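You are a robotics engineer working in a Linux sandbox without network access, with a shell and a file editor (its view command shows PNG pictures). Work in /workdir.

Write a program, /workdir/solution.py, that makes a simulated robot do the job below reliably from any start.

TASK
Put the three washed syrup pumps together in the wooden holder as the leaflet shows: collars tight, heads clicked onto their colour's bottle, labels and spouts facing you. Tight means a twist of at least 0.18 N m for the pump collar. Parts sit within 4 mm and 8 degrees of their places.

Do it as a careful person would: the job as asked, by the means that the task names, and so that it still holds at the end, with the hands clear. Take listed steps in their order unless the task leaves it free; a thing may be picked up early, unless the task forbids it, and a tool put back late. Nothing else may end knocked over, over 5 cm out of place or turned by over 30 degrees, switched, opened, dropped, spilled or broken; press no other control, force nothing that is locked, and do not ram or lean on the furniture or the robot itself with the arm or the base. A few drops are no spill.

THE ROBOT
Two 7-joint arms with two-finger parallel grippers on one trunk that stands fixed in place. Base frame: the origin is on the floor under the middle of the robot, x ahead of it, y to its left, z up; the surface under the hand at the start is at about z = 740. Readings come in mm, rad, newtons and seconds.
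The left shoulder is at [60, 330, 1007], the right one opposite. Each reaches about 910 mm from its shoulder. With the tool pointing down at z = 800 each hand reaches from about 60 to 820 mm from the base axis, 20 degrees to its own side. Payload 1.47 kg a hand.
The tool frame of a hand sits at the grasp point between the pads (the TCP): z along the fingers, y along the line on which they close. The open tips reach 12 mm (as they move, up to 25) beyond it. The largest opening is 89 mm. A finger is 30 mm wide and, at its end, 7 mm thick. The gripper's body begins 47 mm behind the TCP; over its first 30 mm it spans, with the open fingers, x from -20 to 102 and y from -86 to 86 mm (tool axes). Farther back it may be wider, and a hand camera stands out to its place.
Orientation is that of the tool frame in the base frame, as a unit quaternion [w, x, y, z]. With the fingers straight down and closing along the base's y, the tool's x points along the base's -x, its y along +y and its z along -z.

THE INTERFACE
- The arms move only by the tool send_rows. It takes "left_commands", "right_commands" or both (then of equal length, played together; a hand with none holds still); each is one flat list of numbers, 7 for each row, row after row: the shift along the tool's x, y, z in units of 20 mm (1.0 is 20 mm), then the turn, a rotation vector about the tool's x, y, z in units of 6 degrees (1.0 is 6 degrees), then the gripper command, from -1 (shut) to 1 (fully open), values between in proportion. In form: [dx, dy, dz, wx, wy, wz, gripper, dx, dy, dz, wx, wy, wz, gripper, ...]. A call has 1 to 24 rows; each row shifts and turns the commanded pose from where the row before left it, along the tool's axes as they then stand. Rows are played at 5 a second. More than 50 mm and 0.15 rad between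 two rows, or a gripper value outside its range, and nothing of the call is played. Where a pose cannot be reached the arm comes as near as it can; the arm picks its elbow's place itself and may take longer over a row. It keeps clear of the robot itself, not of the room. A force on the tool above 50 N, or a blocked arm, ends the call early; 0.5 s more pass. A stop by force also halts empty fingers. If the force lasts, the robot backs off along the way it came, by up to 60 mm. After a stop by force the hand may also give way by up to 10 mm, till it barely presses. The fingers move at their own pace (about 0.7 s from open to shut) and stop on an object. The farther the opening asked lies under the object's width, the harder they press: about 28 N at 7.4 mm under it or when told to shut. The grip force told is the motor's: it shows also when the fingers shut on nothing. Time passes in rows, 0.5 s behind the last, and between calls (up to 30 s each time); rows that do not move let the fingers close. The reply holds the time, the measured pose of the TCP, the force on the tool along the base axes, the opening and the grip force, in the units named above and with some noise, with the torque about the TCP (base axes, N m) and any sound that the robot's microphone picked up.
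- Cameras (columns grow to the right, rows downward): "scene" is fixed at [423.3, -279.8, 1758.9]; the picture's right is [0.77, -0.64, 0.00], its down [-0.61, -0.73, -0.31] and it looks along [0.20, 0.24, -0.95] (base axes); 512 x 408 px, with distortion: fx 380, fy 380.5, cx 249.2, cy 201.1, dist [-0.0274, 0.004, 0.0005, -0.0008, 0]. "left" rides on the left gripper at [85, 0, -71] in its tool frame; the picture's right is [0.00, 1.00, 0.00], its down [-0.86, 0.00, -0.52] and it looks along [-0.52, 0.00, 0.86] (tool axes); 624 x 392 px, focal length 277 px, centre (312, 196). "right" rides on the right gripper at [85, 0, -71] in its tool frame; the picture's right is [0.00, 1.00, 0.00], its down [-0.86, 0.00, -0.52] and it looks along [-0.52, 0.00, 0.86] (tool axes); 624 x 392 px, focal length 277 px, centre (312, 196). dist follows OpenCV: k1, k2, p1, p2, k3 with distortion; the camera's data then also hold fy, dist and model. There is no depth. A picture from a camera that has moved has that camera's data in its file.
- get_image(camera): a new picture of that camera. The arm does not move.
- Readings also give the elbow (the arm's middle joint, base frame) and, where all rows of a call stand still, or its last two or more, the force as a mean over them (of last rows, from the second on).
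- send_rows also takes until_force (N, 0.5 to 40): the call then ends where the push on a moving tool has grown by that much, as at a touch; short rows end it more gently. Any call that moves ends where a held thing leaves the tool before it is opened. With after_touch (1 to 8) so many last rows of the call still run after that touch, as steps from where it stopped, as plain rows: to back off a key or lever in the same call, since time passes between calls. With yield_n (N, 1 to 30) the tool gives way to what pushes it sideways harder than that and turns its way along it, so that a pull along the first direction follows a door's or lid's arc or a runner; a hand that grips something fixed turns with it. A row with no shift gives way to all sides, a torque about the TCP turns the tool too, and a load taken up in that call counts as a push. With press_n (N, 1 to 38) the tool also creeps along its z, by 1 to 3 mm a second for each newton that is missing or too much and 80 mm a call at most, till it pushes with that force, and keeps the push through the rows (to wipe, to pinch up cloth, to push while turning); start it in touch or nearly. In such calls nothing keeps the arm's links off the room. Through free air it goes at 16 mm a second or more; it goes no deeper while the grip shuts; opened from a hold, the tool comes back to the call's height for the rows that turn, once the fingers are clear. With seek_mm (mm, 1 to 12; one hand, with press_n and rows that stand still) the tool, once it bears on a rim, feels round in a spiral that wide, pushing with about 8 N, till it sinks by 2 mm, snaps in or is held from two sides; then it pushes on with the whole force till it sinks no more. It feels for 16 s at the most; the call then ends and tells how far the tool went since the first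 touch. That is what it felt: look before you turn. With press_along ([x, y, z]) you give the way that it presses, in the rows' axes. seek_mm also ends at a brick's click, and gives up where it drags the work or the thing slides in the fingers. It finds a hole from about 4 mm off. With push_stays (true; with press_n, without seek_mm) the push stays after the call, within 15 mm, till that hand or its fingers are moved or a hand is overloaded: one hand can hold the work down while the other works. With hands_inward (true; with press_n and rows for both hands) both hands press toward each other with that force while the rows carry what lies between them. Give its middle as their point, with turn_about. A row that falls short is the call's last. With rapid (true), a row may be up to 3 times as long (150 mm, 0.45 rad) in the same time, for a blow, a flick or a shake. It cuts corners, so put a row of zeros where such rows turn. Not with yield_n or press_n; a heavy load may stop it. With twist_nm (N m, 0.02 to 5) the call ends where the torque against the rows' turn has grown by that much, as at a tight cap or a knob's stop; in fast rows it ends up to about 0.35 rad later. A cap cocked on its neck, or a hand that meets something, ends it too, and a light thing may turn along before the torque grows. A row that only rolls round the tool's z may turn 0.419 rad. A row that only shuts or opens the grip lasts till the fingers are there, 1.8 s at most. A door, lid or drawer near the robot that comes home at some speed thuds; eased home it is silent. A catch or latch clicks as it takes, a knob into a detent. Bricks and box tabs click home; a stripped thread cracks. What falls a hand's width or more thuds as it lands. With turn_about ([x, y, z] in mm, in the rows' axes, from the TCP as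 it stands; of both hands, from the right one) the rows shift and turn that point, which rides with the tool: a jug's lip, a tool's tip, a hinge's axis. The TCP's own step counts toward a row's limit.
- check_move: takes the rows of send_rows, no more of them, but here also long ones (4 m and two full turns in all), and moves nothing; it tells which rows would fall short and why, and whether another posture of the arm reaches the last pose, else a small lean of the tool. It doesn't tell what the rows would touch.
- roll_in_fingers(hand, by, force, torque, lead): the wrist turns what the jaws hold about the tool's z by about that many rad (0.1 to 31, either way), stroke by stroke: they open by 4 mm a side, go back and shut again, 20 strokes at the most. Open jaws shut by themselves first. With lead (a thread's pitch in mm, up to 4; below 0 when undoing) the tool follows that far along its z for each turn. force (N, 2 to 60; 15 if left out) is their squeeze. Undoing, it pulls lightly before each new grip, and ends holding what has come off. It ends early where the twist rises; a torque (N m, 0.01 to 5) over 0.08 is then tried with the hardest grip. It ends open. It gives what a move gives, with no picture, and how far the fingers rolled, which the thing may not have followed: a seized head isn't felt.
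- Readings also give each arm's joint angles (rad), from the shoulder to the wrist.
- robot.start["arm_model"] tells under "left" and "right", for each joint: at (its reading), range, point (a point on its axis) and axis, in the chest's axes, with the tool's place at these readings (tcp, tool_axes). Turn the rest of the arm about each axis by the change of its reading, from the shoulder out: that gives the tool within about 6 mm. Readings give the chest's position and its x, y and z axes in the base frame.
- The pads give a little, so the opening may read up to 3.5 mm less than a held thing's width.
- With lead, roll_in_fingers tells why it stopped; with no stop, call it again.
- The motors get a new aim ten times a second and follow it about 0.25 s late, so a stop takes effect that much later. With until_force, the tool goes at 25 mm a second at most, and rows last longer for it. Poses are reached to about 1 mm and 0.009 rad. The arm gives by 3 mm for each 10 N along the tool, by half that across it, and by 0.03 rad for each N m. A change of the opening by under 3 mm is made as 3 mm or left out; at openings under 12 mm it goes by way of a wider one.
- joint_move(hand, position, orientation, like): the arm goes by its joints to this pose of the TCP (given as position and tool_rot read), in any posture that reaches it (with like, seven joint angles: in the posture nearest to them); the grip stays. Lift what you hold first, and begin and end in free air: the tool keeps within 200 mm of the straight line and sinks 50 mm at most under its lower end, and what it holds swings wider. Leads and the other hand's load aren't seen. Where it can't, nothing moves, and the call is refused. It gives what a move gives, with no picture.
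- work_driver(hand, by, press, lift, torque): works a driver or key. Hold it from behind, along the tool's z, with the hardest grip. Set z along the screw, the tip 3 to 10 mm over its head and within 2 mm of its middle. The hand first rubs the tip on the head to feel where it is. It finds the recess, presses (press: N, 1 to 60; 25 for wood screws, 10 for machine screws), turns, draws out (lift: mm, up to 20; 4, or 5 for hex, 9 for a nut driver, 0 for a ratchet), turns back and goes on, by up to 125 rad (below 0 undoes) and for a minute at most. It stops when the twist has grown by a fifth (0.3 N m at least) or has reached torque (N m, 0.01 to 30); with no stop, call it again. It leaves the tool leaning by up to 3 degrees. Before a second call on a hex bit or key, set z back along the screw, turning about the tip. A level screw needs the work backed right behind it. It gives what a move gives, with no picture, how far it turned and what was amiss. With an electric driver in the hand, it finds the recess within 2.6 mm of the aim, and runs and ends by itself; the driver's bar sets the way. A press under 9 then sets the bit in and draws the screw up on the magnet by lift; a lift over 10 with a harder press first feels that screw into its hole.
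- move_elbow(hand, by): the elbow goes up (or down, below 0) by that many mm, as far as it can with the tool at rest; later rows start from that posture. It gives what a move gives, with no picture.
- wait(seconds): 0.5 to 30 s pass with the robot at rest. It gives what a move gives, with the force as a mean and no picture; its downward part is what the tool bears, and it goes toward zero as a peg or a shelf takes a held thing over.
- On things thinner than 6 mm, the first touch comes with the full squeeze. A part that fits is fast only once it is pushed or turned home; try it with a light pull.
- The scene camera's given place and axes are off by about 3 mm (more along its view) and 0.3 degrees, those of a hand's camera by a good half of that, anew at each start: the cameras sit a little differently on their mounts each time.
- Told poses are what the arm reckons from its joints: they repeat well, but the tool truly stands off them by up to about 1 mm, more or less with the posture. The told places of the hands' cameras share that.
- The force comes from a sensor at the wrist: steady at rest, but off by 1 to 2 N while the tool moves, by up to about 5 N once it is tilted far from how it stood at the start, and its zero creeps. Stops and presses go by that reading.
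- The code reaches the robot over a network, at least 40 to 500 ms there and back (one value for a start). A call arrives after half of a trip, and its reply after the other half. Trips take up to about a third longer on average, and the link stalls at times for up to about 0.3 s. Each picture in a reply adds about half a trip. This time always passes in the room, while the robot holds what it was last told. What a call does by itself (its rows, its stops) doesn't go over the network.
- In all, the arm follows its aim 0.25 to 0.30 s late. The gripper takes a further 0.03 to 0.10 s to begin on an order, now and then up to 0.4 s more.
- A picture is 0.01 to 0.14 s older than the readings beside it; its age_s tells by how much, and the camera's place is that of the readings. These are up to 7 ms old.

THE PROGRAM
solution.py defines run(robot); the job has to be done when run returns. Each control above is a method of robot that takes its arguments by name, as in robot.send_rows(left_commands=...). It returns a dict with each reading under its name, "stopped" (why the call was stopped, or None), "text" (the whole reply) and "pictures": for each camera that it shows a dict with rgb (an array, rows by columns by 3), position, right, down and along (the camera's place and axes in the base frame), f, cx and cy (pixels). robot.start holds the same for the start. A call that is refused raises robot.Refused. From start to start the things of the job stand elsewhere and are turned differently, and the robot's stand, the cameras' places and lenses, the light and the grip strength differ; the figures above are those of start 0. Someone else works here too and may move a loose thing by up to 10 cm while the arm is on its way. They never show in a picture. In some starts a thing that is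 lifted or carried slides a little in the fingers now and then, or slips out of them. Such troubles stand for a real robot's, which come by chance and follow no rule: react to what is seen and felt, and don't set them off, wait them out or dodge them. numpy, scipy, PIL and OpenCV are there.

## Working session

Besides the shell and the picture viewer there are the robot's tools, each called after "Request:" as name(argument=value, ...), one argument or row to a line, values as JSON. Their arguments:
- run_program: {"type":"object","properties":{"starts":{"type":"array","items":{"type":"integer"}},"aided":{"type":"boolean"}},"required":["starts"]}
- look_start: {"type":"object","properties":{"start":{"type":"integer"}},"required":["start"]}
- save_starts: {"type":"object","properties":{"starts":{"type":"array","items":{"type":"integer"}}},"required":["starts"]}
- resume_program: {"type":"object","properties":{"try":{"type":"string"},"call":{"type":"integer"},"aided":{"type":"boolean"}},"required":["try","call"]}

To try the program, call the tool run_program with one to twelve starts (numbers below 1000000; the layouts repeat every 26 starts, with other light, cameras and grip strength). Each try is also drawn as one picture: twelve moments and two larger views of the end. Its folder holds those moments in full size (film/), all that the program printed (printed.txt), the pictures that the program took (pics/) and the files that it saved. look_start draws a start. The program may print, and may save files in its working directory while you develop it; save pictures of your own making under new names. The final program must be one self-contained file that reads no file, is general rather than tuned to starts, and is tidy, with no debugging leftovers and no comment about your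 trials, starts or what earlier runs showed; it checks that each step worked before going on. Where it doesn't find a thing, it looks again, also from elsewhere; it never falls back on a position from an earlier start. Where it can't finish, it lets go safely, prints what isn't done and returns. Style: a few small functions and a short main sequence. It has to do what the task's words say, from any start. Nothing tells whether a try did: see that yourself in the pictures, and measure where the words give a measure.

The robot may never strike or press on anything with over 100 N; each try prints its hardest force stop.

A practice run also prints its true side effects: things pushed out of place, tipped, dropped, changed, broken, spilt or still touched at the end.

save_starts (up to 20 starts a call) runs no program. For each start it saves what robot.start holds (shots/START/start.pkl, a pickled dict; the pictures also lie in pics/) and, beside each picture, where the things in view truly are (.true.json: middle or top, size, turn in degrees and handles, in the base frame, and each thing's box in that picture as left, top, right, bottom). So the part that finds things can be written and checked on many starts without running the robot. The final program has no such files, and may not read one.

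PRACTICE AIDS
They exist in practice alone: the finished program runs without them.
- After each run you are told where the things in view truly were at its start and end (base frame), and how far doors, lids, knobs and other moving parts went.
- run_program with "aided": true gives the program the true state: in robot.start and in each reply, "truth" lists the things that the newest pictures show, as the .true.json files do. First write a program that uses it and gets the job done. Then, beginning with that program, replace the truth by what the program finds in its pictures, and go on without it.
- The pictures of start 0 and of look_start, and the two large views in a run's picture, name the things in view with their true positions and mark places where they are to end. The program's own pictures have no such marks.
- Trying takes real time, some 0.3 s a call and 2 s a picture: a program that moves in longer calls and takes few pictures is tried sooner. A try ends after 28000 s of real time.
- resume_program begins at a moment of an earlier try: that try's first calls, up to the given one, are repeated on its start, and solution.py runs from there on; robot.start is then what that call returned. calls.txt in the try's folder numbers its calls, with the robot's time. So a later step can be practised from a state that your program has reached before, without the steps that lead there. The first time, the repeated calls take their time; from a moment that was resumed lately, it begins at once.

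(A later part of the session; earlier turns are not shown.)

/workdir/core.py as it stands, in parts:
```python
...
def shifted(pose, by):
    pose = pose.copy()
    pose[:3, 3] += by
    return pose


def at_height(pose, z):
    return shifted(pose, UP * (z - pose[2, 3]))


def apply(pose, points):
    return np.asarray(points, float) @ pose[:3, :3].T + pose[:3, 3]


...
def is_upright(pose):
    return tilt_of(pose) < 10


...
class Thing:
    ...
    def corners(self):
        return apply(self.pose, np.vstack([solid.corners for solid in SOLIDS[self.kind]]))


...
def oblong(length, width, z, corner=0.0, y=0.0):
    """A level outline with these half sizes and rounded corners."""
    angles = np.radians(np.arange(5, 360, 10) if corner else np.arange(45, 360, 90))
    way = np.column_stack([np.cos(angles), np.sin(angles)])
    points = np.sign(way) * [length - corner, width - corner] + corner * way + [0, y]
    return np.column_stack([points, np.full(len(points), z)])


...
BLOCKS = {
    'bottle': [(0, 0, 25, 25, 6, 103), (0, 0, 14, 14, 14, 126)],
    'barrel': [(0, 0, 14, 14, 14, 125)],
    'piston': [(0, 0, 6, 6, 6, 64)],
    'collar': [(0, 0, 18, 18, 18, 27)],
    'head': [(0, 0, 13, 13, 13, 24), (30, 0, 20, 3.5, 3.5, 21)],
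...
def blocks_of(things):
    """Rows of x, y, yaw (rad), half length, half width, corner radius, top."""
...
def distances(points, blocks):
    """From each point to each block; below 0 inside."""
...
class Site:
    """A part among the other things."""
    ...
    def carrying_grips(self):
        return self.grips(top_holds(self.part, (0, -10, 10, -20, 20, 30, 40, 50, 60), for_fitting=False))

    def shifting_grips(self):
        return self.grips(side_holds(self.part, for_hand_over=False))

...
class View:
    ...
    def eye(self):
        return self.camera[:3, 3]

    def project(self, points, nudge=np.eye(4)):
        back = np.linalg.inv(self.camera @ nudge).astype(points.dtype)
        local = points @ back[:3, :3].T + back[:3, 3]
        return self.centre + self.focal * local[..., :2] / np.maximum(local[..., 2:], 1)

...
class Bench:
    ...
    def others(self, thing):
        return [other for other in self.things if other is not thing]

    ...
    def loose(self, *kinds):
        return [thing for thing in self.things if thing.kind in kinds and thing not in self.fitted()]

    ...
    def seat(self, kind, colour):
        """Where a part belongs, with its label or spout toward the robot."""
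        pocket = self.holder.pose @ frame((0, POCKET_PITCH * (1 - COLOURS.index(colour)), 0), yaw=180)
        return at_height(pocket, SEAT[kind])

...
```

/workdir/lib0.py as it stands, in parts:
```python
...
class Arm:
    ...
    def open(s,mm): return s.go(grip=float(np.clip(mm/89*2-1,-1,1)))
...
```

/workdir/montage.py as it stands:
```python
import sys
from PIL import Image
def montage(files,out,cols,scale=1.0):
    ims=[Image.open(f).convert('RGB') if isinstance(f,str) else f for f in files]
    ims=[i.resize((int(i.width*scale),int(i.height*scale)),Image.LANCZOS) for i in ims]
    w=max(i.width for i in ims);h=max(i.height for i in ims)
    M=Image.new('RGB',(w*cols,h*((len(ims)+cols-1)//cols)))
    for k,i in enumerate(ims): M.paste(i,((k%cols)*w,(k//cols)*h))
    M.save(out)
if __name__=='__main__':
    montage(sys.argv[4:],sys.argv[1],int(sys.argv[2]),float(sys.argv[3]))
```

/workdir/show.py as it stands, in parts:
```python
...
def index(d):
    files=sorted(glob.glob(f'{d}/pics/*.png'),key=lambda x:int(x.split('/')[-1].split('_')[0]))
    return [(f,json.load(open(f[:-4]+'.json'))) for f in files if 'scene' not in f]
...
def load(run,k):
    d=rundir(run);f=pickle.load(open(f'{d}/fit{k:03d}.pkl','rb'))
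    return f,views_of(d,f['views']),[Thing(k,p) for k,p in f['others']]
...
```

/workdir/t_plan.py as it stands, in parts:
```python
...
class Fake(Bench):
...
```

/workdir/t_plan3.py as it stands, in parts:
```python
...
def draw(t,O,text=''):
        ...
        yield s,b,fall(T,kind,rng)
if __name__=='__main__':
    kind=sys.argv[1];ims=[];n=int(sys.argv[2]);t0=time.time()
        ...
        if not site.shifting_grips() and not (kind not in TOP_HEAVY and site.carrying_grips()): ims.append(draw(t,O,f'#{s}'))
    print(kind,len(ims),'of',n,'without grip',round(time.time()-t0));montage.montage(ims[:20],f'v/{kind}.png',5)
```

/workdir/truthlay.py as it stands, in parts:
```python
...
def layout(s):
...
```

Request:
run_program(
  starts=[404,405,406,407,408,409,410,411,412,413,414,415],
)

```text
start 404: the program ran to its end; ended at 1129 s after 553 calls; force stops 0; side effects: none; picture: runs/033_start404/film.png
truly, at the start (base frame, mm): vanilla pump bottle middle [619.0, -40.0, 803.0], turned -12.0 degrees; pump barrel middle [687.0, -228.0, 816.0], turned -93.0 degrees; pump piston middle [479.0, -306.0, 776.0], turned -119.0 degrees; cherry pump bottle middle [728.0, 320.0, 803.0], turned -136.0 degrees; pump barrel middle [684.0, -278.0, 816.0], turned -93.0 degrees; pump piston middle [455.0, -349.0, 776.0], turned -119.0 degrees; mint pump bottle middle [416.0, -136.0, 803.0], turned 45.0 degrees; pump barrel middle [681.0, -328.0, 816.0], turned -93.0 degrees; pump piston middle [430.0, -393.0, 776.0], turned -119.0 degrees; pump collar middle [709.0, -46.0, 753.0], turned -153.0 degrees; yellow pump head middle [464.0, -52.0, 752.0], turned 104.0 degrees; pump collar middle [545.0, 192.0, 753.0], turned -127.0 degrees; red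 pump head middle [439.0, 173.0, 764.0], turned 49.0 degrees; pump collar middle [733.0, 18.0, 753.0], turned -19.0 degrees; green pump head middle [797.0, 214.0, 752.0], turned 165.0 degrees; peg board middle [434.0, 217.0, 756.0], turned -114.0 degrees
truly, at the end (base frame, mm): vanilla pump bottle middle [550.0, -9.0, 807.0], turned -89.0 degrees; pump piston middle [550.0, -9.0, 881.0], turned -98.0 degrees; cherry pump bottle middle [550.0, -99.0, 807.0], turned -89.0 degrees; pump piston middle [550.0, -99.0, 881.0], turned -99.0 degrees; mint pump bottle middle [551.0, -189.0, 807.0], turned -90.0 degrees; pump collar middle [550.0, -99.0, 868.0], turned 162.0 degrees; yellow pump head middle [532.0, -9.0, 913.0], turned -90.0 degrees; pump collar middle [550.0, -9.0, 868.0], turned -174.0 degrees; red pump head middle [532.0, -99.0, 913.0], turned -92.0 degrees; pump collar middle [551.0, -189.0, 868.0], turned -70.0 degrees; green pump head middle [533.0, -189.0, 914.0], turned -91.0 degrees; piston holder middle [455.0, -349.0, 752.0], turned -119.0 degrees

start 405: the program ran to its end; ended at 1109 s after 534 calls; force stops 0; side effects: none; picture: runs/033_start405/film.png
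truly, at the start (base frame, mm): vanilla pump bottle middle [794.0, 59.0, 803.0], turned -81.0 degrees; pump barrel middle [720.0, -328.0, 816.0], turned -120.0 degrees; pump piston middle [516.0, -456.0, 776.0], turned -106.0 degrees; cherry pump bottle middle [564.0, 270.0, 803.0], turned -157.0 degrees; pump barrel middle [695.0, -371.0, 816.0], turned -120.0 degrees; pump piston middle [502.0, -504.0, 776.0], turned -106.0 degrees; mint pump bottle middle [684.0, 125.0, 803.0], turned 43.0 degrees; pump barrel middle [670.0, -414.0, 816.0], turned -120.0 degrees; pump piston middle [488.0, -552.0, 776.0], turned -106.0 degrees; pump collar middle [469.0, -252.0, 753.0], turned 79.0 degrees; yellow pump head middle [731.0, -164.0, 752.0], turned 161.0 degrees; pump collar middle [657.0, -111.0, 753.0], turned -170.0 degrees; red pump head middle [809.0, 165.0, 752.0], turned 51.0 degrees; pump collar middle [446.0, -112.0, 753.0], turned -53.0 degrees; green pump head middle [559.0, 103.0, 754.0], turned -108.0 degrees; peg board middle [519.0, 85.0, 756.0], turned -97.0 degrees
truly, at the end (base frame, mm): vanilla pump bottle middle [550.0, -110.0, 807.0], turned -89.0 degrees; pump piston middle [550.0, -110.0, 881.0], turned -38.0 degrees; cherry pump bottle middle [550.0, -200.0, 807.0], turned -90.0 degrees; mint pump bottle middle [551.0, -289.0, 807.0], turned -90.0 degrees; pump collar middle [551.0, -289.0, 868.0], turned -30.0 degrees; yellow pump head middle [531.0, -110.0, 913.0], turned -90.0 degrees; pump collar middle [550.0, -110.0, 868.0], turned 178.0 degrees; red pump head middle [532.0, -200.0, 913.0], turned -89.0 degrees; pump collar middle [550.0, -200.0, 868.0], turned -99.0 degrees; green pump head middle [532.0, -289.0, 913.0], turned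 -90.0 degrees; piston holder middle [502.0, -504.0, 752.0], turned -106.0 degrees

start 406: the program ran to its end; ended at 1160 s after 533 calls; force stops 0; side effects: none; picture: runs/033_start406/film.png
truly, at the start (base frame, mm): vanilla pump bottle middle [748.0, -126.0, 803.0], turned 59.0 degrees; pump barrel middle [737.0, -304.0, 816.0], turned -103.0 degrees; pump piston middle [624.0, -392.0, 776.0], turned -96.0 degrees; cherry pump bottle middle [631.0, -59.0, 803.0], turned -166.0 degrees; pump barrel middle [726.0, -353.0, 816.0], turned -103.0 degrees; pump piston middle [619.0, -441.0, 776.0], turned -96.0 degrees; mint pump bottle middle [410.0, -176.0, 803.0], turned -165.0 degrees; pump barrel middle [715.0, -402.0, 816.0], turned -103.0 degrees; pump piston middle [614.0, -491.0, 776.0], turned -96.0 degrees; pump collar middle [742.0, 266.0, 753.0], turned 120.0 degrees; yellow pump head middle [643.0, -147.0, 752.0], turned 133.0 degrees; pump collar middle [446.0, 216.0, 753.0], turned -3.0 degrees; red pump head middle [658.0, 48.0, 752.0], turned -134.0 degrees; pump collar middle [410.0, 61.0, 753.0], turned 7.0 degrees; green pump head middle [754.0, 38.0, 752.0], turned 80.0 degrees; peg board middle [530.0, 80.0, 756.0], turned -90.0 degrees
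truly, at the end (base frame, mm): vanilla pump bottle middle [550.0, -109.0, 807.0], turned -89.0 degrees; cherry pump bottle middle [550.0, -199.0, 807.0], turned -89.0 degrees; pump piston middle [550.0, -199.0, 881.0], turned 37.0 degrees; mint pump bottle middle [550.0, -290.0, 807.0], turned -88.0 degrees; pump piston middle [550.0, -109.0, 881.0], turned -27.0 degrees; pump collar middle [550.0, -290.0, 868.0], turned 37.0 degrees; yellow pump head middle [532.0, -110.0, 914.0], turned -89.0 degrees; pump collar middle [550.0, -109.0, 868.0], turned -50.0 degrees; red pump head middle [532.0, -199.0, 913.0], turned -90.0 degrees; pump collar middle [550.0, -199.0, 868.0], turned -17.0 degrees; green pump head middle [532.0, -291.0, 913.0], turned -89.0 degrees

start 407: the program ran to its end; ended at 1294 s after 582 calls; force stops 0; side effects: none; picture: runs/033_start407/film.png
truly, at the start (base frame, mm): vanilla pump bottle middle [882.0, 92.0, 803.0], turned 170.0 degrees; pump barrel middle [754.0, -329.0, 816.0], turned -91.0 degrees; pump piston middle [548.0, -432.0, 776.0], turned -117.0 degrees; cherry pump bottle middle [769.0, 176.0, 803.0], turned 72.0 degrees; pump barrel middle [753.0, -379.0, 816.0], turned -91.0 degrees; pump piston middle [526.0, -477.0, 776.0], turned -117.0 degrees; mint pump bottle middle [751.0, -219.0, 803.0], turned -137.0 degrees; pump barrel middle [751.0, -429.0, 816.0], turned -91.0 degrees; pump piston middle [503.0, -522.0, 776.0], turned -117.0 degrees; pump collar middle [663.0, -345.0, 753.0], turned -19.0 degrees; yellow pump head middle [582.0, 46.0, 754.0], turned 73.0 degrees; pump collar middle [757.0, -56.0, 753.0], turned 97.0 degrees; red pump head middle [566.0, 138.0, 752.0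], turned -6.0 degrees; pump collar middle [731.0, 292.0, 753.0], turned -112.0 degrees; green pump head middle [481.0, -29.0, 752.0], turned 172.0 degrees; peg board middle [602.0, 62.0, 756.0], turned -81.0 degrees
truly, at the end (base frame, mm): vanilla pump bottle middle [601.0, -110.0, 807.0], turned -90.0 degrees; cherry pump bottle middle [600.0, -200.0, 807.0], turned -89.0 degrees; mint pump bottle middle [601.0, -289.0, 807.0], turned -90.0 degrees; pump collar middle [601.0, -110.0, 868.0], turned -167.0 degrees; yellow pump head middle [583.0, -110.0, 915.0], turned -90.0 degrees; pump collar middle [601.0, -289.0, 868.0], turned 65.0 degrees; red pump head middle [582.0, -200.0, 913.0], turned -90.0 degrees; pump collar middle [600.0, -200.0, 868.0], turned -180.0 degrees; green pump head middle [583.0, -289.0, 913.0], turned -90.0 degrees; piston holder middle [526.0, -477.0, 752.0], turned -117.0 degrees

start 408: the program ran to its end; ended at 1197 s after 559 calls; force stops 0; side effects: none; picture: runs/033_start408/film.png
truly, at the start (base frame, mm): vanilla pump bottle middle [637.0, 272.0, 803.0], turned 123.0 degrees; pump barrel middle [652.0, -305.0, 816.0], turned -79.0 degrees; pump piston middle [552.0, -459.0, 776.0], turned -107.0 degrees; cherry pump bottle middle [727.0, 17.0, 803.0], turned -104.0 degrees; pump barrel middle [661.0, -354.0, 816.0], turned -79.0 degrees; pump piston middle [538.0, -507.0, 776.0], turned -107.0 degrees; mint pump bottle middle [857.0, 86.0, 803.0], turned -74.0 degrees; pump barrel middle [670.0, -403.0, 816.0], turned -79.0 degrees; pump piston middle [524.0, -555.0, 776.0], turned -107.0 degrees; pump collar middle [686.0, -176.0, 753.0], turned -10.0 degrees; yellow pump head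 middle [559.0, 207.0, 752.0], turned -1.0 degrees; pump collar middle [652.0, -65.0, 753.0], turned 131.0 degrees; red pump head middle [479.0, 159.0, 752.0], turned -13.0 degrees; pump collar middle [348.0, -135.0, 753.0], turned 151.0 degrees; green pump head middle [475.0, -87.0, 752.0], turned -61.0 degrees; peg board middle [530.0, 80.0, 756.0], turned -90.0 degrees
truly, at the end (base frame, mm): vanilla pump bottle middle [551.0, -109.0, 807.0], turned -90.0 degrees; cherry pump bottle middle [551.0, -200.0, 807.0], turned -90.0 degrees; mint pump bottle middle [551.0, -289.0, 807.0], turned -90.0 degrees; pump collar middle [551.0, -289.0, 868.0], turned -48.0 degrees; yellow pump head middle [533.0, -109.0, 913.0], turned -89.0 degrees; pump collar middle [551.0, -200.0, 868.0], turned 105.0 degrees; red pump head middle [532.0, -200.0, 913.0], turned -88.0 degrees; pump collar middle [551.0, -109.0, 868.0], turned 118.0 degrees; green pump head middle [533.0, -289.0, 914.0], turned -91.0 degrees; piston holder middle [538.0, -507.0, 752.0], turned -107.0 degrees

start 409: the program ran to its end; ended at 1099 s after 568 calls; force stops 0; side effects: none; picture: runs/033_start409/film.png
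truly, at the start (base frame, mm): vanilla pump bottle middle [711.0, 218.0, 803.0], turned 150.0 degrees; pump barrel middle [670.0, -306.0, 816.0], turned -79.0 degrees; pump piston middle [416.0, -444.0, 776.0], turned -62.0 degrees; cherry pump bottle middle [618.0, -63.0, 803.0], turned -97.0 degrees; pump barrel middle [679.0, -355.0, 816.0], turned -79.0 degrees; pump piston middle [440.0, -488.0, 776.0], turned -62.0 degrees; mint pump bottle middle [338.0, -65.0, 803.0], turned -110.0 degrees; pump barrel middle [689.0, -404.0, 816.0], turned -79.0 degrees; pump piston middle [464.0, -532.0, 776.0], turned -62.0 degrees; pump collar middle [846.0, 188.0, 753.0], turned 110.0 degrees; yellow pump head middle [467.0, -176.0, 752.0], turned 94.0 degrees; pump collar middle [697.0, -221.0, 753.0], turned 53.0 degrees; red pump head middle [690.0, -61.0, 752.0], turned 177.0 degrees; pump collar middle [709.0, 50.0, 753.0], turned 80.0 degrees; green pump head middle [588.0, 29.0, 764.0], turned 80.0 degrees; peg board middle [557.0, 76.0, 756.0], turned -91.0 degrees
truly, at the end (base frame, mm): vanilla pump bottle middle [550.0, -109.0, 807.0], turned -89.0 degrees; pump piston middle [550.0, -109.0, 881.0], turned -23.0 degrees; cherry pump bottle middle [550.0, -200.0, 807.0], turned -89.0 degrees; mint pump bottle middle [551.0, -289.0, 807.0], turned -90.0 degrees; pump piston middle [550.0, -200.0, 881.0], turned -20.0 degrees; pump collar middle [551.0, -289.0, 868.0], turned 46.0 degrees; yellow pump head middle [532.0, -109.0, 913.0], turned -90.0 degrees; pump collar middle [550.0, -200.0, 868.0], turned 88.0 degrees; red pump head middle [532.0, -200.0, 913.0], turned -90.0 degrees; pump collar middle [550.0, -109.0, 868.0], turned 57.0 degrees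; green pump head middle [533.0, -289.0, 913.0], turned -91.0 degrees; piston holder middle [440.0, -488.0, 752.0], turned -62.0 degrees

start 410: the program ran to its end; ended at 1604 s after 685 calls; force stops 0; side effects: none; picture: runs/033_start410/film.png
truly, at the start (base frame, mm): vanilla pump bottle middle [331.0, 121.0, 803.0], turned 81.0 degrees; pump barrel middle [679.0, -139.0, 816.0], turned -92.0 degrees; pump piston middle [405.0, -284.0, 776.0], turned -60.0 degrees; cherry pump bottle middle [691.0, 96.0, 803.0], turned 89.0 degrees; pump barrel middle [677.0, -189.0, 816.0], turned -92.0 degrees; pump piston middle [429.0, -327.0, 776.0], turned -60.0 degrees; mint pump bottle middle [451.0, 173.0, 803.0], turned -70.0 degrees; pump barrel middle [676.0, -239.0, 816.0], turned -92.0 degrees; pump piston middle [454.0, -371.0, 776.0], turned -60.0 degrees; pump collar middle [769.0, 268.0, 753.0], turned -111.0 degrees; yellow pump head middle [720.0, -28.0, 752.0], turned 93.0 degrees; pump collar middle [451.0, 65.0, 753.0], turned 171.0 degrees; red pump head middle [549.0, 409.0, 752.0], turned -165.0 degrees; pump collar middle [622.0, 142.0, 753.0], turned -127.0 degrees; green pump head middle [781.0, 198.0, 752.0], turned 95.0 degrees; drying stand middle [677.0, -189.0, 805.0], turned -92.0 degrees
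truly, at the end (base frame, mm): vanilla pump bottle middle [551.0, 41.0, 807.0], turned -90.0 degrees; pump piston middle [550.0, -139.0, 881.0], turned -41.0 degrees; cherry pump bottle middle [551.0, -50.0, 807.0], turned -90.0 degrees; pump piston middle [550.0, -50.0, 881.0], turned -16.0 degrees; mint pump bottle middle [550.0, -139.0, 807.0], turned -89.0 degrees; pump piston middle [550.0, 41.0, 881.0], turned -6.0 degrees; pump collar middle [550.0, -139.0, 868.0], turned -179.0 degrees; yellow pump head middle [532.0, 41.0, 913.0], turned -90.0 degrees; pump collar middle [551.0, 41.0, 868.0], turned 160.0 degrees; red pump head middle [531.0, -50.0, 914.0], turned -91.0 degrees; pump collar middle [551.0, -50.0, 868.0], turned -176.0 degrees; green pump head middle [532.0, -140.0, 913.0], turned -89.0 degrees; piston holder middle [429.0, -327.0, 752.0], turned -60.0 degrees
Setback: the bottle is not where it was.
Setback: the head is not where it was.

start 411: the program ran to its end; ended at 1345 s after 630 calls; force stops 0; side effects: none; picture: runs/033_start411/film.png
truly, at the start (base frame, mm): vanilla pump bottle middle [623.0, 180.0, 803.0], turned -43.0 degrees; pump barrel middle [686.0, -370.0, 816.0], turned -103.0 degrees; cherry pump bottle middle [748.0, -36.0, 803.0], turned 107.0 degrees; pump barrel middle [674.0, -418.0, 816.0], turned -103.0 degrees; pump piston middle [474.0, -573.0, 776.0], turned -68.0 degrees; mint pump bottle middle [753.0, -156.0, 803.0], turned 3.0 degrees; pump barrel middle [663.0, -467.0, 816.0], turned -103.0 degrees; pump piston middle [493.0, -619.0, 776.0], turned -68.0 degrees; pump collar middle [663.0, -148.0, 753.0], turned 74.0 degrees; yellow pump head middle [465.0, 161.0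, 752.0], turned -134.0 degrees; pump collar middle [708.0, 77.0, 753.0], turned -76.0 degrees; red pump head middle [600.0, -34.0, 764.0], turned 55.0 degrees; pump collar middle [834.0, 171.0, 753.0], turned 19.0 degrees; green pump head middle [456.0, -54.0, 752.0], turned 27.0 degrees; drying stand middle [674.0, -418.0, 805.0], turned -103.0 degrees; leaflet middle [919.0, -250.0, 973.0], turned -90.0 degrees
truly, at the end (base frame, mm): vanilla pump bottle middle [551.0, -159.0, 807.0], turned -90.0 degrees; cherry pump bottle middle [550.0, -250.0, 807.0], turned -89.0 degrees; mint pump bottle middle [550.0, -340.0, 807.0], turned -89.0 degrees; pump collar middle [551.0, -159.0, 868.0], turned 70.0 degrees; yellow pump head middle [532.0, -160.0, 914.0], turned -89.0 degrees; pump collar middle [550.0, -250.0, 868.0], turned -114.0 degrees; red pump head middle [532.0, -250.0, 913.0], turned -89.0 degrees; pump collar middle [550.0, -340.0, 868.0], turned -61.0 degrees; green pump head middle [532.0, -340.0, 914.0], turned -89.0 degrees; piston holder middle [474.0, -573.0, 752.0], turned -68.0 degrees
Setback: it found no way there; nothing moved.
Setback: the collar is not where it was.

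start 412: the program ran to its end; ended at 1954 s after 911 calls; force stops 0; side effects: none; picture: runs/033_start412/film.png
truly, at the start (base frame, mm): vanilla pump bottle middle [734.0, 52.0, 803.0], turned 10.0 degrees; pump barrel middle [645.0, -364.0, 816.0], turned -66.0 degrees; pump piston middle [431.0, -397.0, 776.0], turned -62.0 degrees; cherry pump bottle middle [800.0, 183.0, 803.0], turned -81.0 degrees; pump barrel middle [665.0, -410.0, 816.0], turned -66.0 degrees; pump piston middle [455.0, -442.0, 776.0], turned -62.0 degrees; mint pump bottle middle [711.0, -63.0, 803.0], turned 15.0 degrees; pump barrel middle [685.0, -455.0, 816.0], turned -66.0 degrees; pump piston middle [478.0, -486.0, 776.0], turned -62.0 degrees; pump collar middle [650.0, -133.0, 753.0], turned -103.0 degrees; yellow pump head middle [661.0, -247.0, 752.0], turned 37.0 degrees; pump collar middle [701.0, 162.0, 753.0], turned 103.0 degrees; red pump head middle [459.0, -172.0, 752.0], turned -142.0 degrees; pump collar middle [549.0, 2.0, 753.0], turned 1.0 degrees; green pump head middle [475.0, 25.0, 764.0], turned -114.0 degrees; peg board middle [472.0, -8.0, 756.0], turned -100.0 degrees
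truly, at the end (base frame, mm): vanilla pump bottle middle [550.0, -110.0, 807.0], turned -89.0 degrees; pump piston middle [550.0, -291.0, 881.0], turned -36.0 degrees; cherry pump bottle middle [550.0, -200.0, 807.0], turned -89.0 degrees; pump piston middle [551.0, -110.0, 881.0], turned -34.0 degrees; mint pump bottle middle [550.0, -290.0, 807.0], turned -90.0 degrees; pump piston middle [550.0, -200.0, 881.0], turned -19.0 degrees; pump collar middle [550.0, -200.0, 868.0], turned -110.0 degrees; yellow pump head middle [533.0, -110.0, 914.0], turned -90.0 degrees; pump collar middle [550.0, -290.0, 868.0], turned -86.0 degrees; red pump head middle [532.0, -200.0, 913.0], turned -89.0 degrees; pump collar middle [550.0, -110.0, 868.0], turned 56.0 degrees; green pump head middle [474.0, 25.0, 760.0], turned -115.0 degrees; piston holder middle [455.0, -442.0, 752.0], turned -62.0 degrees
Setback: the bottle slipped out of the fingers.
Setback: the collar slipped out of the fingers.
Setback: the fingers met something on their way to the head.
Setback: the head is not where it was.
Setback: there is no way to take the head.
Setback: there is no way to take the head.
Setback: there is no way to take the head.
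Setback: there is no way to take the head.
Setback: there is no way to take the head.
Setback: there is no way to take the head.
Setback: there is no way to take the head.
Not done: the green pump lacks its head.

start 413: the program ran to its end; ended at 1282 s after 612 calls; force stops 0; side effects: none; picture: runs/033_start413/film.png
truly, at the start (base frame, mm): vanilla pump bottle middle [764.0, 136.0, 803.0], turned 39.0 degrees; pump barrel middle [711.0, -245.0, 816.0], turned -74.0 degrees; pump piston middle [559.0, -462.0, 776.0], turned -79.0 degrees; cherry pump bottle middle [664.0, 151.0, 803.0], turned -63.0 degrees; pump barrel middle [725.0, -293.0, 816.0], turned -74.0 degrees; pump piston middle [569.0, -511.0, 776.0], turned -79.0 degrees; mint pump bottle middle [758.0, 264.0, 803.0], turned 10.0 degrees; pump barrel middle [738.0, -341.0, 816.0], turned -74.0 degrees; pump piston middle [578.0, -560.0, 776.0], turned -79.0 degrees; pump collar middle [664.0, -19.0, 753.0], turned 167.0 degrees; yellow pump head middle [826.0, -109.0, 752.0], turned -169.0 degrees; pump collar middle [369.0, -117.0, 753.0], turned 74.0 degrees; red pump head middle [741.0, 38.0, 752.0], turned -153.0 degrees; pump collar middle [740.0, -148.0, 753.0], turned 123.0 degrees; green pump head middle [533.0, -151.0, 752.0], turned 16.0 degrees; piston holder middle [569.0, -511.0, 752.0], turned -79.0 degrees
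truly, at the end (base frame, mm): vanilla pump bottle middle [600.0, -109.0, 807.0], turned -89.0 degrees; cherry pump bottle middle [600.0, -200.0, 807.0], turned -89.0 degrees; pump piston middle [600.0, -200.0, 881.0], turned -29.0 degrees; mint pump bottle middle [601.0, -289.0, 807.0], turned -90.0 degrees; pump piston middle [601.0, -110.0, 881.0], turned -15.0 degrees; pump collar middle [600.0, -200.0, 868.0], turned 137.0 degrees; yellow pump head middle [582.0, -110.0, 913.0], turned -89.0 degrees; pump collar middle [600.0, -109.0, 868.0], turned 51.0 degrees; red pump head middle [582.0, -200.0, 913.0], turned -89.0 degrees; pump collar middle [601.0, -289.0, 868.0], turned 154.0 degrees; green pump head middle [582.0, -289.0, 913.0], turned -90.0 degrees; piston holder middle [569.0, -511.0, 752.0], turned -79.0 degrees
Setback: the head is not where it was.

start 414: the program ran to its end; ended at 1130 s after 556 calls; force stops 0; side effects: none; picture: runs/033_start414/film.png
truly, at the start (base frame, mm): vanilla pump bottle middle [683.0, 227.0, 803.0], turned 66.0 degrees; pump barrel middle [704.0, -117.0, 816.0], turned -100.0 degrees; pump piston middle [412.0, -251.0, 776.0], turned -57.0 degrees; cherry pump bottle middle [662.0, 70.0, 803.0], turned -152.0 degrees; pump barrel middle [695.0, -166.0, 816.0], turned -100.0 degrees; pump piston middle [439.0, -292.0, 776.0], turned -57.0 degrees; mint pump bottle middle [753.0, -11.0, 803.0], turned -106.0 degrees; pump barrel middle [686.0, -215.0, 816.0], turned -100.0 degrees; pump piston middle [467.0, -334.0, 776.0], turned -57.0 degrees; pump collar middle [603.0, 229.0, 753.0], turned 17.0 degrees; yellow pump head middle [473.0, 97.0, 752.0], turned -83.0 degrees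; pump collar middle [426.0, 19.0, 753.0], turned -164.0 degrees; red pump head middle [674.0, 362.0, 752.0], turned -71.0 degrees; pump collar middle [832.0, 245.0, 753.0], turned -105.0 degrees; green pump head middle [444.0, -58.0, 752.0], turned -143.0 degrees; peg board middle [530.0, 230.0, 756.0], turned -90.0 degrees
truly, at the end (base frame, mm): vanilla pump bottle middle [550.0, 40.0, 807.0], turned -88.0 degrees; pump barrel middle [550.0, -140.0, 816.0], turned -97.0 degrees; pump piston middle [550.0, -140.0, 881.0], turned -40.0 degrees; cherry pump bottle middle [550.0, -50.0, 807.0], turned -88.0 degrees; pump piston middle [550.0, -50.0, 881.0], turned -22.0 degrees; mint pump bottle middle [550.0, -140.0, 807.0], turned -90.0 degrees; pump piston middle [550.0, 40.0, 881.0], turned -2.0 degrees; pump collar middle [550.0, 40.0, 868.0], turned -8.0 degrees; yellow pump head middle [473.0, 97.0, 752.0], turned -83.0 degrees; pump collar middle [550.0, -50.0, 868.0], turned 147.0 degrees; red pump head middle [674.0, 362.0, 752.0], turned -71.0 degrees; pump collar middle [864.0, 205.0, 753.0], turned -106.0 degrees; green pump head middle [444.0, -58.0, 752.0], turned -143.0 degrees; piston holder middle [439.0, -292.0, 752.0], turned -57.0 degrees
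Setback: the collar is not where it was.
Setback: there is no way to take the collar.
Setback: there is no way to take the collar.
Setback: there is no way to take the collar.
Setback: there is no way to take the collar.
Setback: there is no way to take the collar.
Setback: there is no way to take the collar.
Not done: the yellow pump lacks its head.
Not done: the red pump lacks its head.
Not done: the green pump lacks its collar, head.

start 415: the program ran to its end; ended at 1289 s after 543 calls; force stops 0; side effects: none; picture: runs/033_start415/film.png
truly, at the start (base frame, mm): vanilla pump bottle middle [883.0, 0.0, 803.0], turned 90.0 degrees; pump barrel middle [664.0, -388.0, 816.0], turned -65.0 degrees; pump piston middle [448.0, -443.0, 776.0], turned -86.0 degrees; cherry pump bottle middle [701.0, -182.0, 803.0], turned 30.0 degrees; pump barrel middle [684.0, -433.0, 816.0], turned -65.0 degrees; pump piston middle [452.0, -493.0, 776.0], turned -86.0 degrees; mint pump bottle middle [389.0, -9.0, 803.0], turned 25.0 degrees; pump barrel middle [705.0, -479.0, 816.0], turned -65.0 degrees; pump piston middle [455.0, -543.0, 776.0], turned -86.0 degrees; pump collar middle [680.0, 146.0, 753.0], turned -42.0 degrees; yellow pump head middle [421.0, 67.0, 752.0], turned -83.0 degrees; pump collar middle [604.0, -103.0, 753.0], turned 121.0 degrees; red pump head middle [522.0, 112.0, 752.0], turned -96.0 degrees; pump collar middle [683.0, -293.0, 753.0], turned -33.0 degrees; green pump head middle [633.0, -27.0, 752.0], turned 60.0 degrees; peg board middle [530.0, -20.0, 756.0], turned -90.0 degrees
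truly, at the end (base frame, mm): vanilla pump bottle middle [550.0, -210.0, 807.0], turned -89.0 degrees; pump barrel middle [551.0, -210.0, 816.0], turned -1.0 degrees; cherry pump bottle middle [550.0, -300.0, 807.0], turned -89.0 degrees; mint pump bottle middle [551.0, -390.0, 807.0], turned -90.0 degrees; pump piston middle [550.0, -209.0, 881.0], turned -34.0 degrees; pump collar middle [550.0, -210.0, 868.0], turned -45.0 degrees; yellow pump head middle [532.0, -209.0, 914.0], turned -90.0 degrees; pump collar middle [550.0, -300.0, 868.0], turned 96.0 degrees; red pump head middle [532.0, -300.0, 913.0], turned -90.0 degrees; pump collar middle [551.0, -390.0, 868.0], turned 26.0 degrees; green pump head middle [533.0, -391.0, 913.0], turned -89.0 degrees; piston holder middle [452.0, -493.0, 752.0], turned -86.0 degrees
Setback: the collar slipped out of the fingers.
```

```bash
cd /workdir; grep -n -B9 -A3 'met something' runs/033_start412/log.txt | cut -c1-150; grep -E 'examine#|find head' runs/033_start412/log.txt | tail -3 | cut -c1-150; echo; grep -B4 -A3 'no way to take' runs/033_start414/log.txt | head -8 | cut -c1-150; grep -B5 -A6 'survey' runs/033_start411/log.txt | sed -n '14,24p' | cut -c1-150; grep -c wound runs/033*/log.txt | tr '\n' ' ' | sed 's/runs.033_start//g;s/.log.txt//g'
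```

```text
986-[613 1397s] inspect head:yellow@[ 552.1 -109.6  902.4] yellow
987-[616 1399s]   fit#728 inspect head 0.77 top [ 550.6 -109.4  925.9] d [ 0.5 -0.2  0.9] r [-0.3 -0.6  0.4] tilt 0.7 yaw -180
988-[616 1399s] mount head:green@[491.6  18.6 751.6]
989-[616 1399s] take head:green@[491.6  18.6 751.6] grip(right,w26,o46,c14)
990-[618 1404s]   fit#729 take head 0.66 top [490.9  17.9 775.7] d [-0.7 -0.   0.1] r [0.5 0.2 4.9] tilt 2.0 yaw -83
991-[620 1406s]   fit#730 take head 0.70 top [491.5  17.8 775.9] d [ 0.6 -0.1  0.1] r [ 0.5 -0.3 -5.1] tilt 2.4 yaw -88
992-[620 1406s]   fit#731 take head 0.71 top [491.5  17.8 775.8] d [-0. -0. -0.] r [-0.1 -0.2 -3.9] tilt 2.4 yaw -92
993-[622 1409s]    ! touch 
994-[622 1409s]   feel [491.5  17.6 780.7] err [-0.3 -0.5  9.5] F [-0.9  0.5  1.1] op 46.0 [74.  2.  0.]
995:[622 1409s] TROUBLE the fingers met something on their way to the head
996-[622 1409s] survey
997-[649 1448s]   fit#732 survey rack 0.93 top [ 454.3 -440.9  740. ] d [-0.1  0.2  0. ] r [0. 0. 0.] tilt 0.0 yaw -63
998-[649 1448s]   fit#733 survey board 0.83 top [472.5  -7.8 740. ] d [0.4 0.1 0. ] r [0. 0. 0.] tilt 0.0 yaw 80
[663 1511s]   examine#917 head guess [489.1  18.1 766.3] -> [488.9  17.3 765. ] merit 0.65 edge 0.72 tilt 22 views 7
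[716 1618s]   find head head:red@[ 360.6 -257.7  740.6] 0.88 tilt 1 yaw -79
[728 1673s]   examine#1123 head guess [ 360.3 -258.1  752.2] -> [ 360.1 -258.4  752.4] merit 0.79 edge 0.83 tilt 1 views 7

[425 908s]   examine#340 collar guess [864.  206.2 753.1] -> [864.6 206.6 753.1] merit 0.71 edge 0.81 tilt 1 views 4
[425 908s]   hints 0.68@[864. 206. 753.] 0.59@[864. 206. 753.] 0.58@[864. 206. 753.] 0.34@[709. -81. 758.] 0.22@[936. 592. 785.]
[425 908s] mount collar:None@[864.6 206.6 740. ]
[425 908s] relay collar:None@[864.6 206.6 740. ] [ 549.1 -139.6  854.5]
[425 908s] TROUBLE there is no way to take the collar
[425 908s] survey
[450 953s]   fit#341 survey rack 0.84 top [ 438.8 -292.2  740. ] d [0.1 0.  0. ] r [0. 0. 0.] tilt 0.0 yaw -57
[450 953s]   fit#342 survey board 0.71 top [528.9 230.7 740. ] d [-0.   0.2  0. ] r [0.  0.  0.1] tilt 0.0 yaw -90
[339 649s]   open 55.5 -> 54.7 [708.6  75.1 771.1] F [-0.8  0.1  0.1]
[340 650s]   open 55.5 -> 54.0 [ 301.1 -500.6 1079.3] F [ 0.2 -0.9 -0.6]
[340 650s] survey
[365 686s]   fit#74 survey rack 0.94 top [ 474.1 -572.2  740. ] d [0.1 0.4 0. ] r [0. 0. 0.] tilt 0.0 yaw -68
[365 686s]   fit#75 survey board 0.93 top [583.4   9.9 740. ] d [-0.1 -0.5  0. ] r [ 0.   0.  -0.2] tilt 0.0 yaw -90
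[365 686s]   fit#76 survey collar 0.94 top [832.6 171.3 766.7] d [ 0.1 -0.7 -0.1] r [0. 0. 0.] tilt 0.0 yaw -1
[365 686s]   fit#77 survey collar 0.96 top [708.6  74.8 766.9] d [-0.3  0.3 -0.7] r [0. 0. 0.] tilt 0.3 yaw -1
[365 686s]   fit#78 survey head 0.92 top [476.6 147.7 764.2] d [-0.1 -0.5  0.4] r [-0.1  0.1 -0.3] tilt 0.6 yaw 136
[365 686s]   fit#79 survey head 0.90 top [584.1 -24.  776.3] d [-0.3 -0.3  0.5] r [ 0.3 -0.2 -0. ] tilt 1.4 yaw -35
[365 686s]   fit#80 survey head 0.90 top [446.8 -37.7 764.3] d [-0.2 -0.1  0.2] r [-0.3 -0.8 -0.1] tilt 1.1 yaw -63
[365 686s] mount collar:None@[708.6  74.6 739.9]
404:2 405:6 406:0 407:4 408:4 409:2 410:0 411:0 412:0 413:4 414:0 415:0 
```

```bash
cd /workdir && export OMP_NUM_THREADS=1; python show.py 033_start412 729 730 917a; sed -n '/^\[33[0-9] /p' runs/033_start411/log.txt | cut -c1-140 | tail -8; grep -h wound runs/033_start40[5789]/log.txt | head -8; grep -E 'head|board' runs/033_start412/log.txt | grep -E 'find|survey' | head -14 | cut -c1-140
```

```text
[331 632s]    ! None left hand out of reach, approached as far as the arm can: row 1 (row 1: joint 1 at its end (1 is at the shoulder); shor
[332 633s]    ! None left hand out of reach, approached as far as the arm can: row 1 (row 1: joint 1 at its end (1 is at the shoulder); shor
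[333 634s]    ! None left hand out of reach, approached as far as the arm can: row 1 (row 1: joint 1 at its end (1 is at the shoulder); shor
[333 634s] set_down left [707.6  76.5 740.6]
[335 637s]   fit#73 see_held collar 0.74 top [707.2  76.5 957.2] d [ 0.  -0.1 -0.2] r [-0.1 -0.   0. ] tilt 0.3 yaw -1
[338 648s]    ! touch 
[338 648s]   feel [707.   76.8 767.3] err [ 1.3 -2.   3.8] F [-0.7  0.2  0.6] op 35.9 [-16.  10.  -0.]
[339 649s]   open 55.5 -> 54.7 [708.6  75.1 771.1] F [-0.8  0.1  0.1]
[367 763s]   wound right [ 0.3  0.1  0.   2.4  2.5 -0.1 -2.4]
[369 764s]   wound right [ 0.3  0.1  0.   2.4  2.5 -0.1 -2.4]
[370 765s]   wound right [ 0.3  0.1  0.   2.4  2.5 -0.1 -2.4]
[371 767s]   wound right [ 0.5  0.2 -0.2  2.4  2.7  0.  -2.6]
[372 769s]   wound right [ 0.5  0.2 -0.2  2.4  2.7  0.  -2.6]
[373 770s]   wound right [ 0.4  0.1 -0.1  2.4  2.5 -0.1 -2.4]
[144 298s]   wound left [-0.7 -0.4  1.4  2.6  2.6  0.3 -2.2]
[145 300s]   wound left [-0.7 -0.4  1.4  2.6  2.6  0.3 -2.2]
[35 54s]   find board board:None@[471.9  -7.9 740. ] 0.82 tilt 0 yaw 80
[35 54s]   find head head:yellow@[ 671.5 -261.   764.3] 0.84 tilt 180 yaw 126
[35 54s]   find head head:red@[ 469.9 -185.2  740.1] 0.91 tilt 0 yaw 128
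[35 54s]   find head head:green@[491.5  18.3 752.2] 0.66 tilt 1 yaw -91
[168 303s]   fit#34 survey board 0.85 top [472.1  -8.  740. ] d [ 0.3 -0.   0. ] r [0. 0. 0.] tilt 0.0 yaw 80
[168 303s]   fit#41 survey head 0.86 top [ 671.3 -261.2  740.3] d [-0.2 -0.1  0. ] r [ 0.1  0.1 -0.2] tilt 179.9 yaw 125
[168 303s]   fit#42 survey head 0.90 top [ 469.9 -185.4  764.4] d [-0.  -0.1  0.3] r [ 0.2 -0.4  0.1] tilt 0.7 yaw 128
[168 303s]   fit#43 survey head 0.64 top [491.5  17.7 775.6] d [-0.  -0.3 -0.6] r [ 0.9 -0.5  1.8] tilt 1.6 yaw -89
[434 868s]   fit#295 survey board 0.81 top [472.1  -7.9 740. ] d [-0.  0.  0.] r [ 0.   0.  -0.1] tilt 0.0 yaw 80
[434 868s]   fit#296 survey head 0.81 top [ 671.5 -261.2  739.7] d [ 0.2 -0.1  0. ] r [0.  0.  0.1] tilt 179.9 yaw 126
[434 868s]   fit#297 survey head 0.91 top [ 470.  -185.4  764.4] d [ 0.2 -0.  -0.1] r [-0.  -0.3  0.2] tilt 0.9 yaw 128
[434 868s]   fit#298 survey head 0.65 top [491.6  17.9 775.6] d [0.1 0.3 0.1] r [-0.1  0.4  1. ] tilt 1.5 yaw -88
[649 1448s]   fit#733 survey board 0.83 top [472.5  -7.8 740. ] d [0.4 0.1 0. ] r [0. 0. 0.] tilt 0.0 yaw 80
[649 1448s]   fit#734 survey head 0.90 top [ 469.9 -185.3  764.5] d [-0.2  0.1  0.1] r [-0.1 -0.6 -0.1] tilt 1.5 yaw 128
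```

View /workdir/v/a.png

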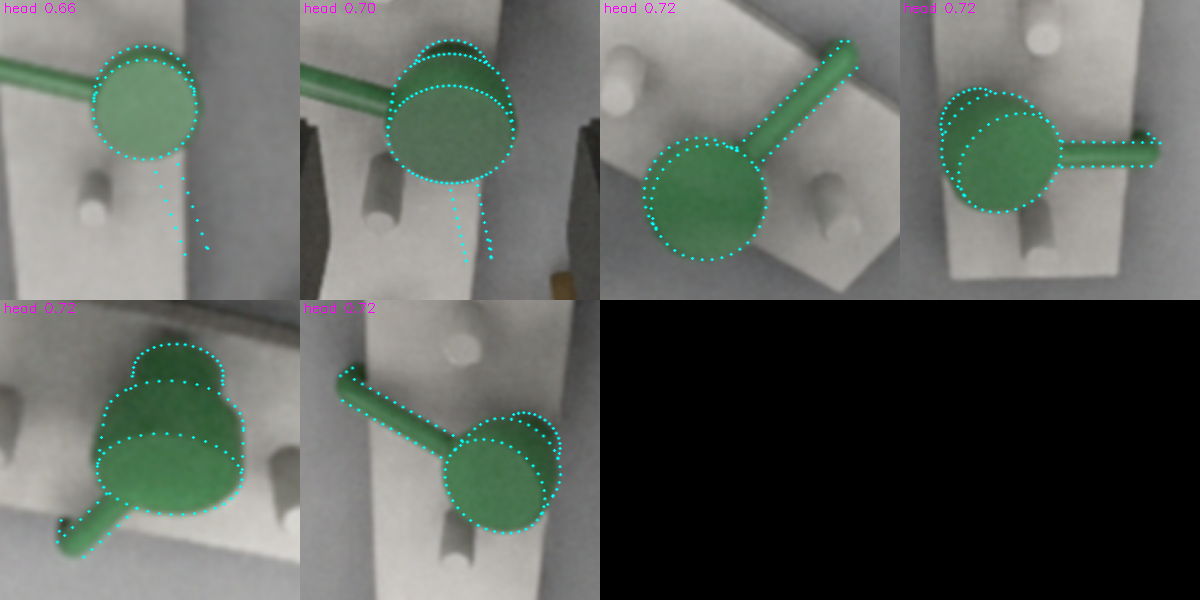

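```bash
cd /workdir && export OMP_NUM_THREADS=1; cat > t_tmp.py <<'E'
from show import *
f,V,O=load('033_start414',340);ims=[]
for v in V[-4:]:
    im=np.clip(np.clip(v.rgb,0,None)**0.7*140,0,255).astype(np.uint8).copy()
    for o in O:
        if o.kind=='leaflet':
            x,y,l,w,_,top=BLOCKS['leaflet'][0]
            for z in (0,top): cv2.polylines(im,[np.int32(v.project(apply(o.pose,oblong(l,w,z)+(x,y,0))))],True,(0,255,255),1)
    ims.append(Image.fromarray(im));print(v.eye.round())
montage.montage(ims,'v/a.png',2)
E
python t_tmp.py; grep -ho '{"name": "leaflet[^}]*}' shots/*/pics/*.true.json | head -2
```

```text
[ 735.  291. 1105.]
[ 735.   51. 1105.]
[819. 259. 908.]
[ 823.  202. 1011.]
```

View /workdir/v/a.png

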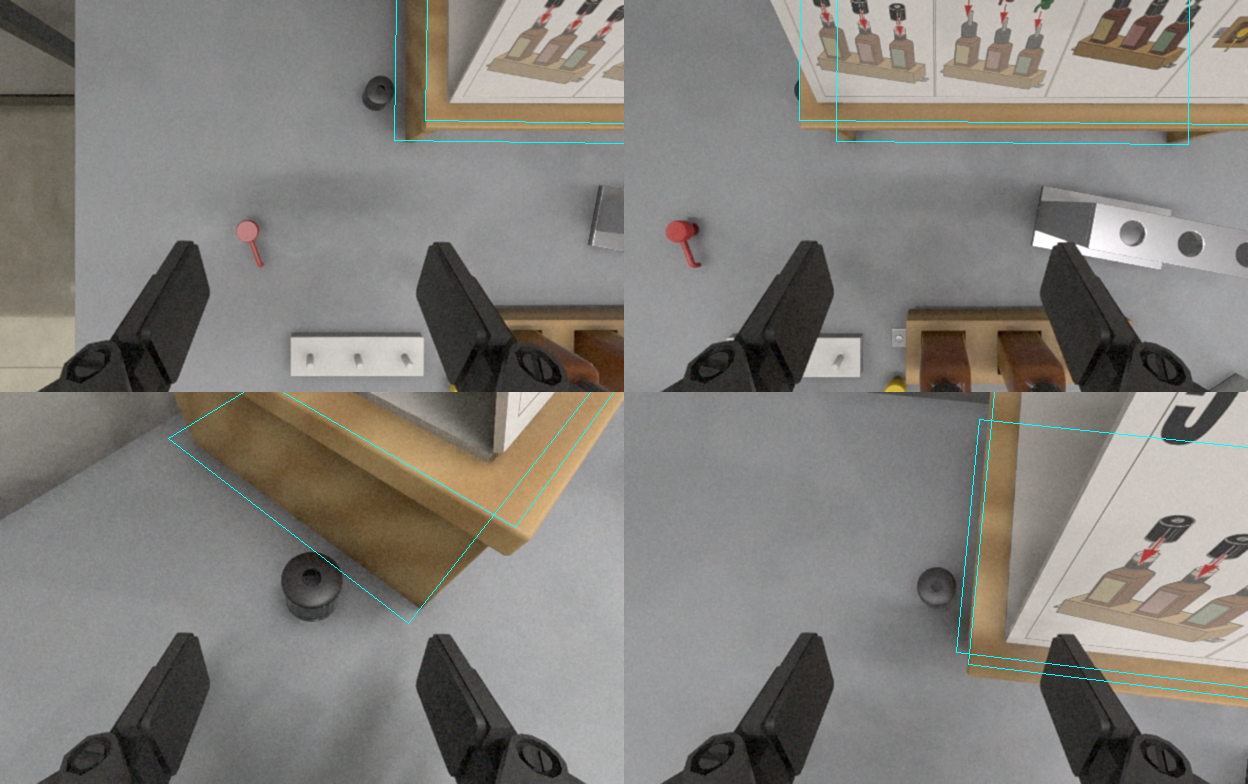

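```bash
cd /workdir && cat > t_plan4.py <<'E'
"""Random moves by someone else: is there a grip? Draws the failures."""
from t_plan3 import *
def moves(kind,n):
    for s in range(n):
        T=truthlay.layout(s);rng=np.random.default_rng(s*7+len(kind));b=Fake(T);b.relays=0
        for k in KINDS[:KINDS.index(kind)]:
            for t,c in zip(b.loose(k),COLOURS): t.pose=b.seat(k,c);b.pumps[c].append(t)
        t=rng.choice(b.loose(kind));P0=t.pose
        for _ in range(200):
            a=rng.uniform(0,7);t.pose=at_height(shifted(P0,rng.uniform(40,100)*np.array([np.cos(a),np.sin(a),0])),P0[2,3] if P0[2,2]<0 else TABLE)
            pts=t.corners.copy();pts[:,2]=741
            if distances(pts,blocks_of(b.others(t))).min()>4: yield s,b,t;break
if __name__=='__main__':
    ims=[];n=int(sys.argv[2]);t0=time.time()
    for kind in sys.argv[1].split(','):
        k=0
        for s,b,t in moves(kind,n):
            O=b.others(t);site=Site(t,O)
            if not site.carrying_grips() and (is_upright(t.pose) or not site.shifting_grips()): ims.append(draw(t,O,f'#{s}'));k+=1
        print(kind,k,'of',n,'without grip',round(time.time()-t0))
    montage.montage(ims[:20],f'v/{kind}.png',5)
E
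export OMP_NUM_THREADS=1 OPENBLAS_NUM_THREADS=1; python t_plan4.py bottle,collar 130 & python t_plan4.py head 130; wait; python - <<'E'
from PIL import Image
a,b=Image.open('/workdir/v/collar.png'),Image.open('/workdir/v/head.png');im=Image.new('RGB',(1200,a.height+b.height));im.paste(a,(0,0));im.paste(b,(0,a.height));im.resize((900,im.height*3//4)).save('/workdir/v/a.png')
E
```

```text
head 1 of 130 without grip 21
bottle 5 of 130 without grip 36
collar 3 of 130 without grip 68
```

View /workdir/v/a.png

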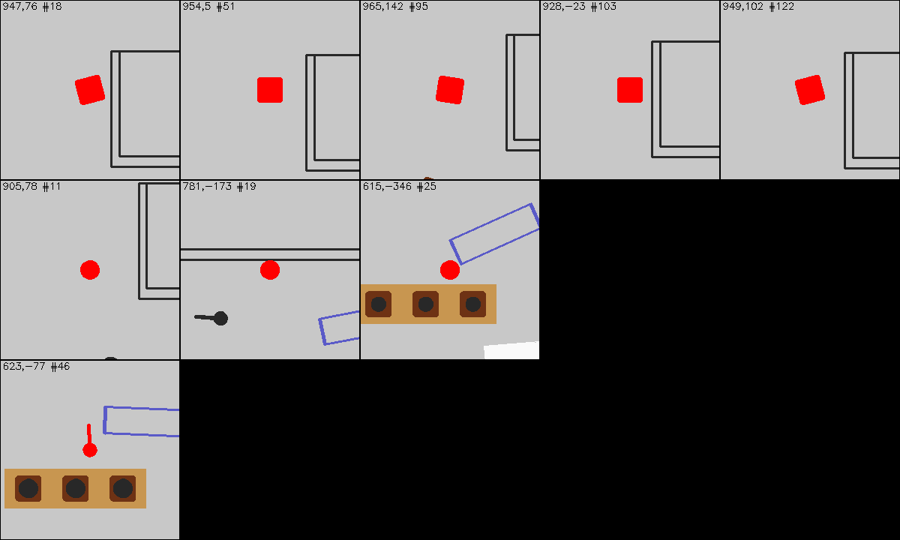

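```bash
cd /workdir && sed -n '/^\[32[0-9] /p;/^\[330 /p' runs/033_start411/log.txt | cut -c1-330 | tail -9; sed -n '/^\[36[5-9] /p;/^\[37[0-9] /p' runs/033_start411/log.txt | grep -vE 'fit#|find' | cut -c1-150 | head -12; grep -h 'out of reach' runs/033*/log.txt | cut -c1-110 | sed -E 's/^\[[^]]*\] +//;s/approached as far as the arm can//;s/rows? [0-9-]+//g' | sort | uniq -c
```

```text
[322 619s]   fit#70 take collar 0.87 top [707.6  76.6 766.6] d [ 0.5 -0.2  0.1] r [0. 0. 0.] tilt 0.0 yaw -1
[324 621s]   fit#71 take collar 0.81 top [707.4  76.5 767.2] d [-0.2 -0.1  0.6] r [0. 0. 0.] tilt 0.0 yaw -1
[324 621s]   fit#72 take collar 0.85 top [707.6  76.5 767.6] d [ 0.3 -0.1  0.5] r [0. 0. 0.] tilt 0.0 yaw -1
[326 624s]   feel [706.7  76.7 770.5] err [ 0.2 -0.1  0.3] F [-0.4  0.2  0.4] op 56.0 [-16.  10.   0.]
[327 626s]   open 0 -> 35.9 [707.1  76.9 771.1] F [-0.5  0.2  0.4]
[328 627s] set_down left [ 405.  -199.1  740. ]
[329 631s]    ! None left hand out of reach, approached as far as the arm can: row 14 (row 14: joint 1 at its end (1 is at the shoulder); short by 16.0 mm and 0.035 rad)
[330 632s]    ! None left hand out of reach, approached as far as the arm can: row 1 (row 1: joint 1 at its end (1 is at the shoulder); short by 28.0 mm and 0.052 rad)
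[365 686s] mount collar:None@[708.6  74.6 739.9]
[365 686s] relay collar:None@[708.6  74.6 739.9] [ 549.7 -249.1  854.5]
[365 686s] take collar:None@[708.6  74.6 739.9] grip(left,w35.5,o55.5,c4)
[375 703s]   feel [708.4  75.3 770.6] err [ 0.1  0.2 -0.4] F [0.  0.4 0.6] op 56.0 [-46.  10.  -0.]
[376 705s]   open 0 -> 35.9 [708.5  75.5 770.6] F [-0.2  0.4  0.5]
[377 707s] set_down left [ 405.  -199.1  740. ]
[378 711s]    ! None left hand out of reach, approached as far as the arm can: row 14 (row 14: joint 1 at its end (1 is at the shoulder); short by 9.0
[379 713s]    ! None left hand out of reach, approached as far as the arm can: row 1 (row 1: joint 1 at its end (1 is at the shoulder); short by 26.0 
      3 ! None left hand out of reach, :  (: joint 1 at its 
     12 ! None left hand out of reach, :  (: joint 1 at its en
      5 ! None right hand out of reach, :  (: joint 1 at its 
```

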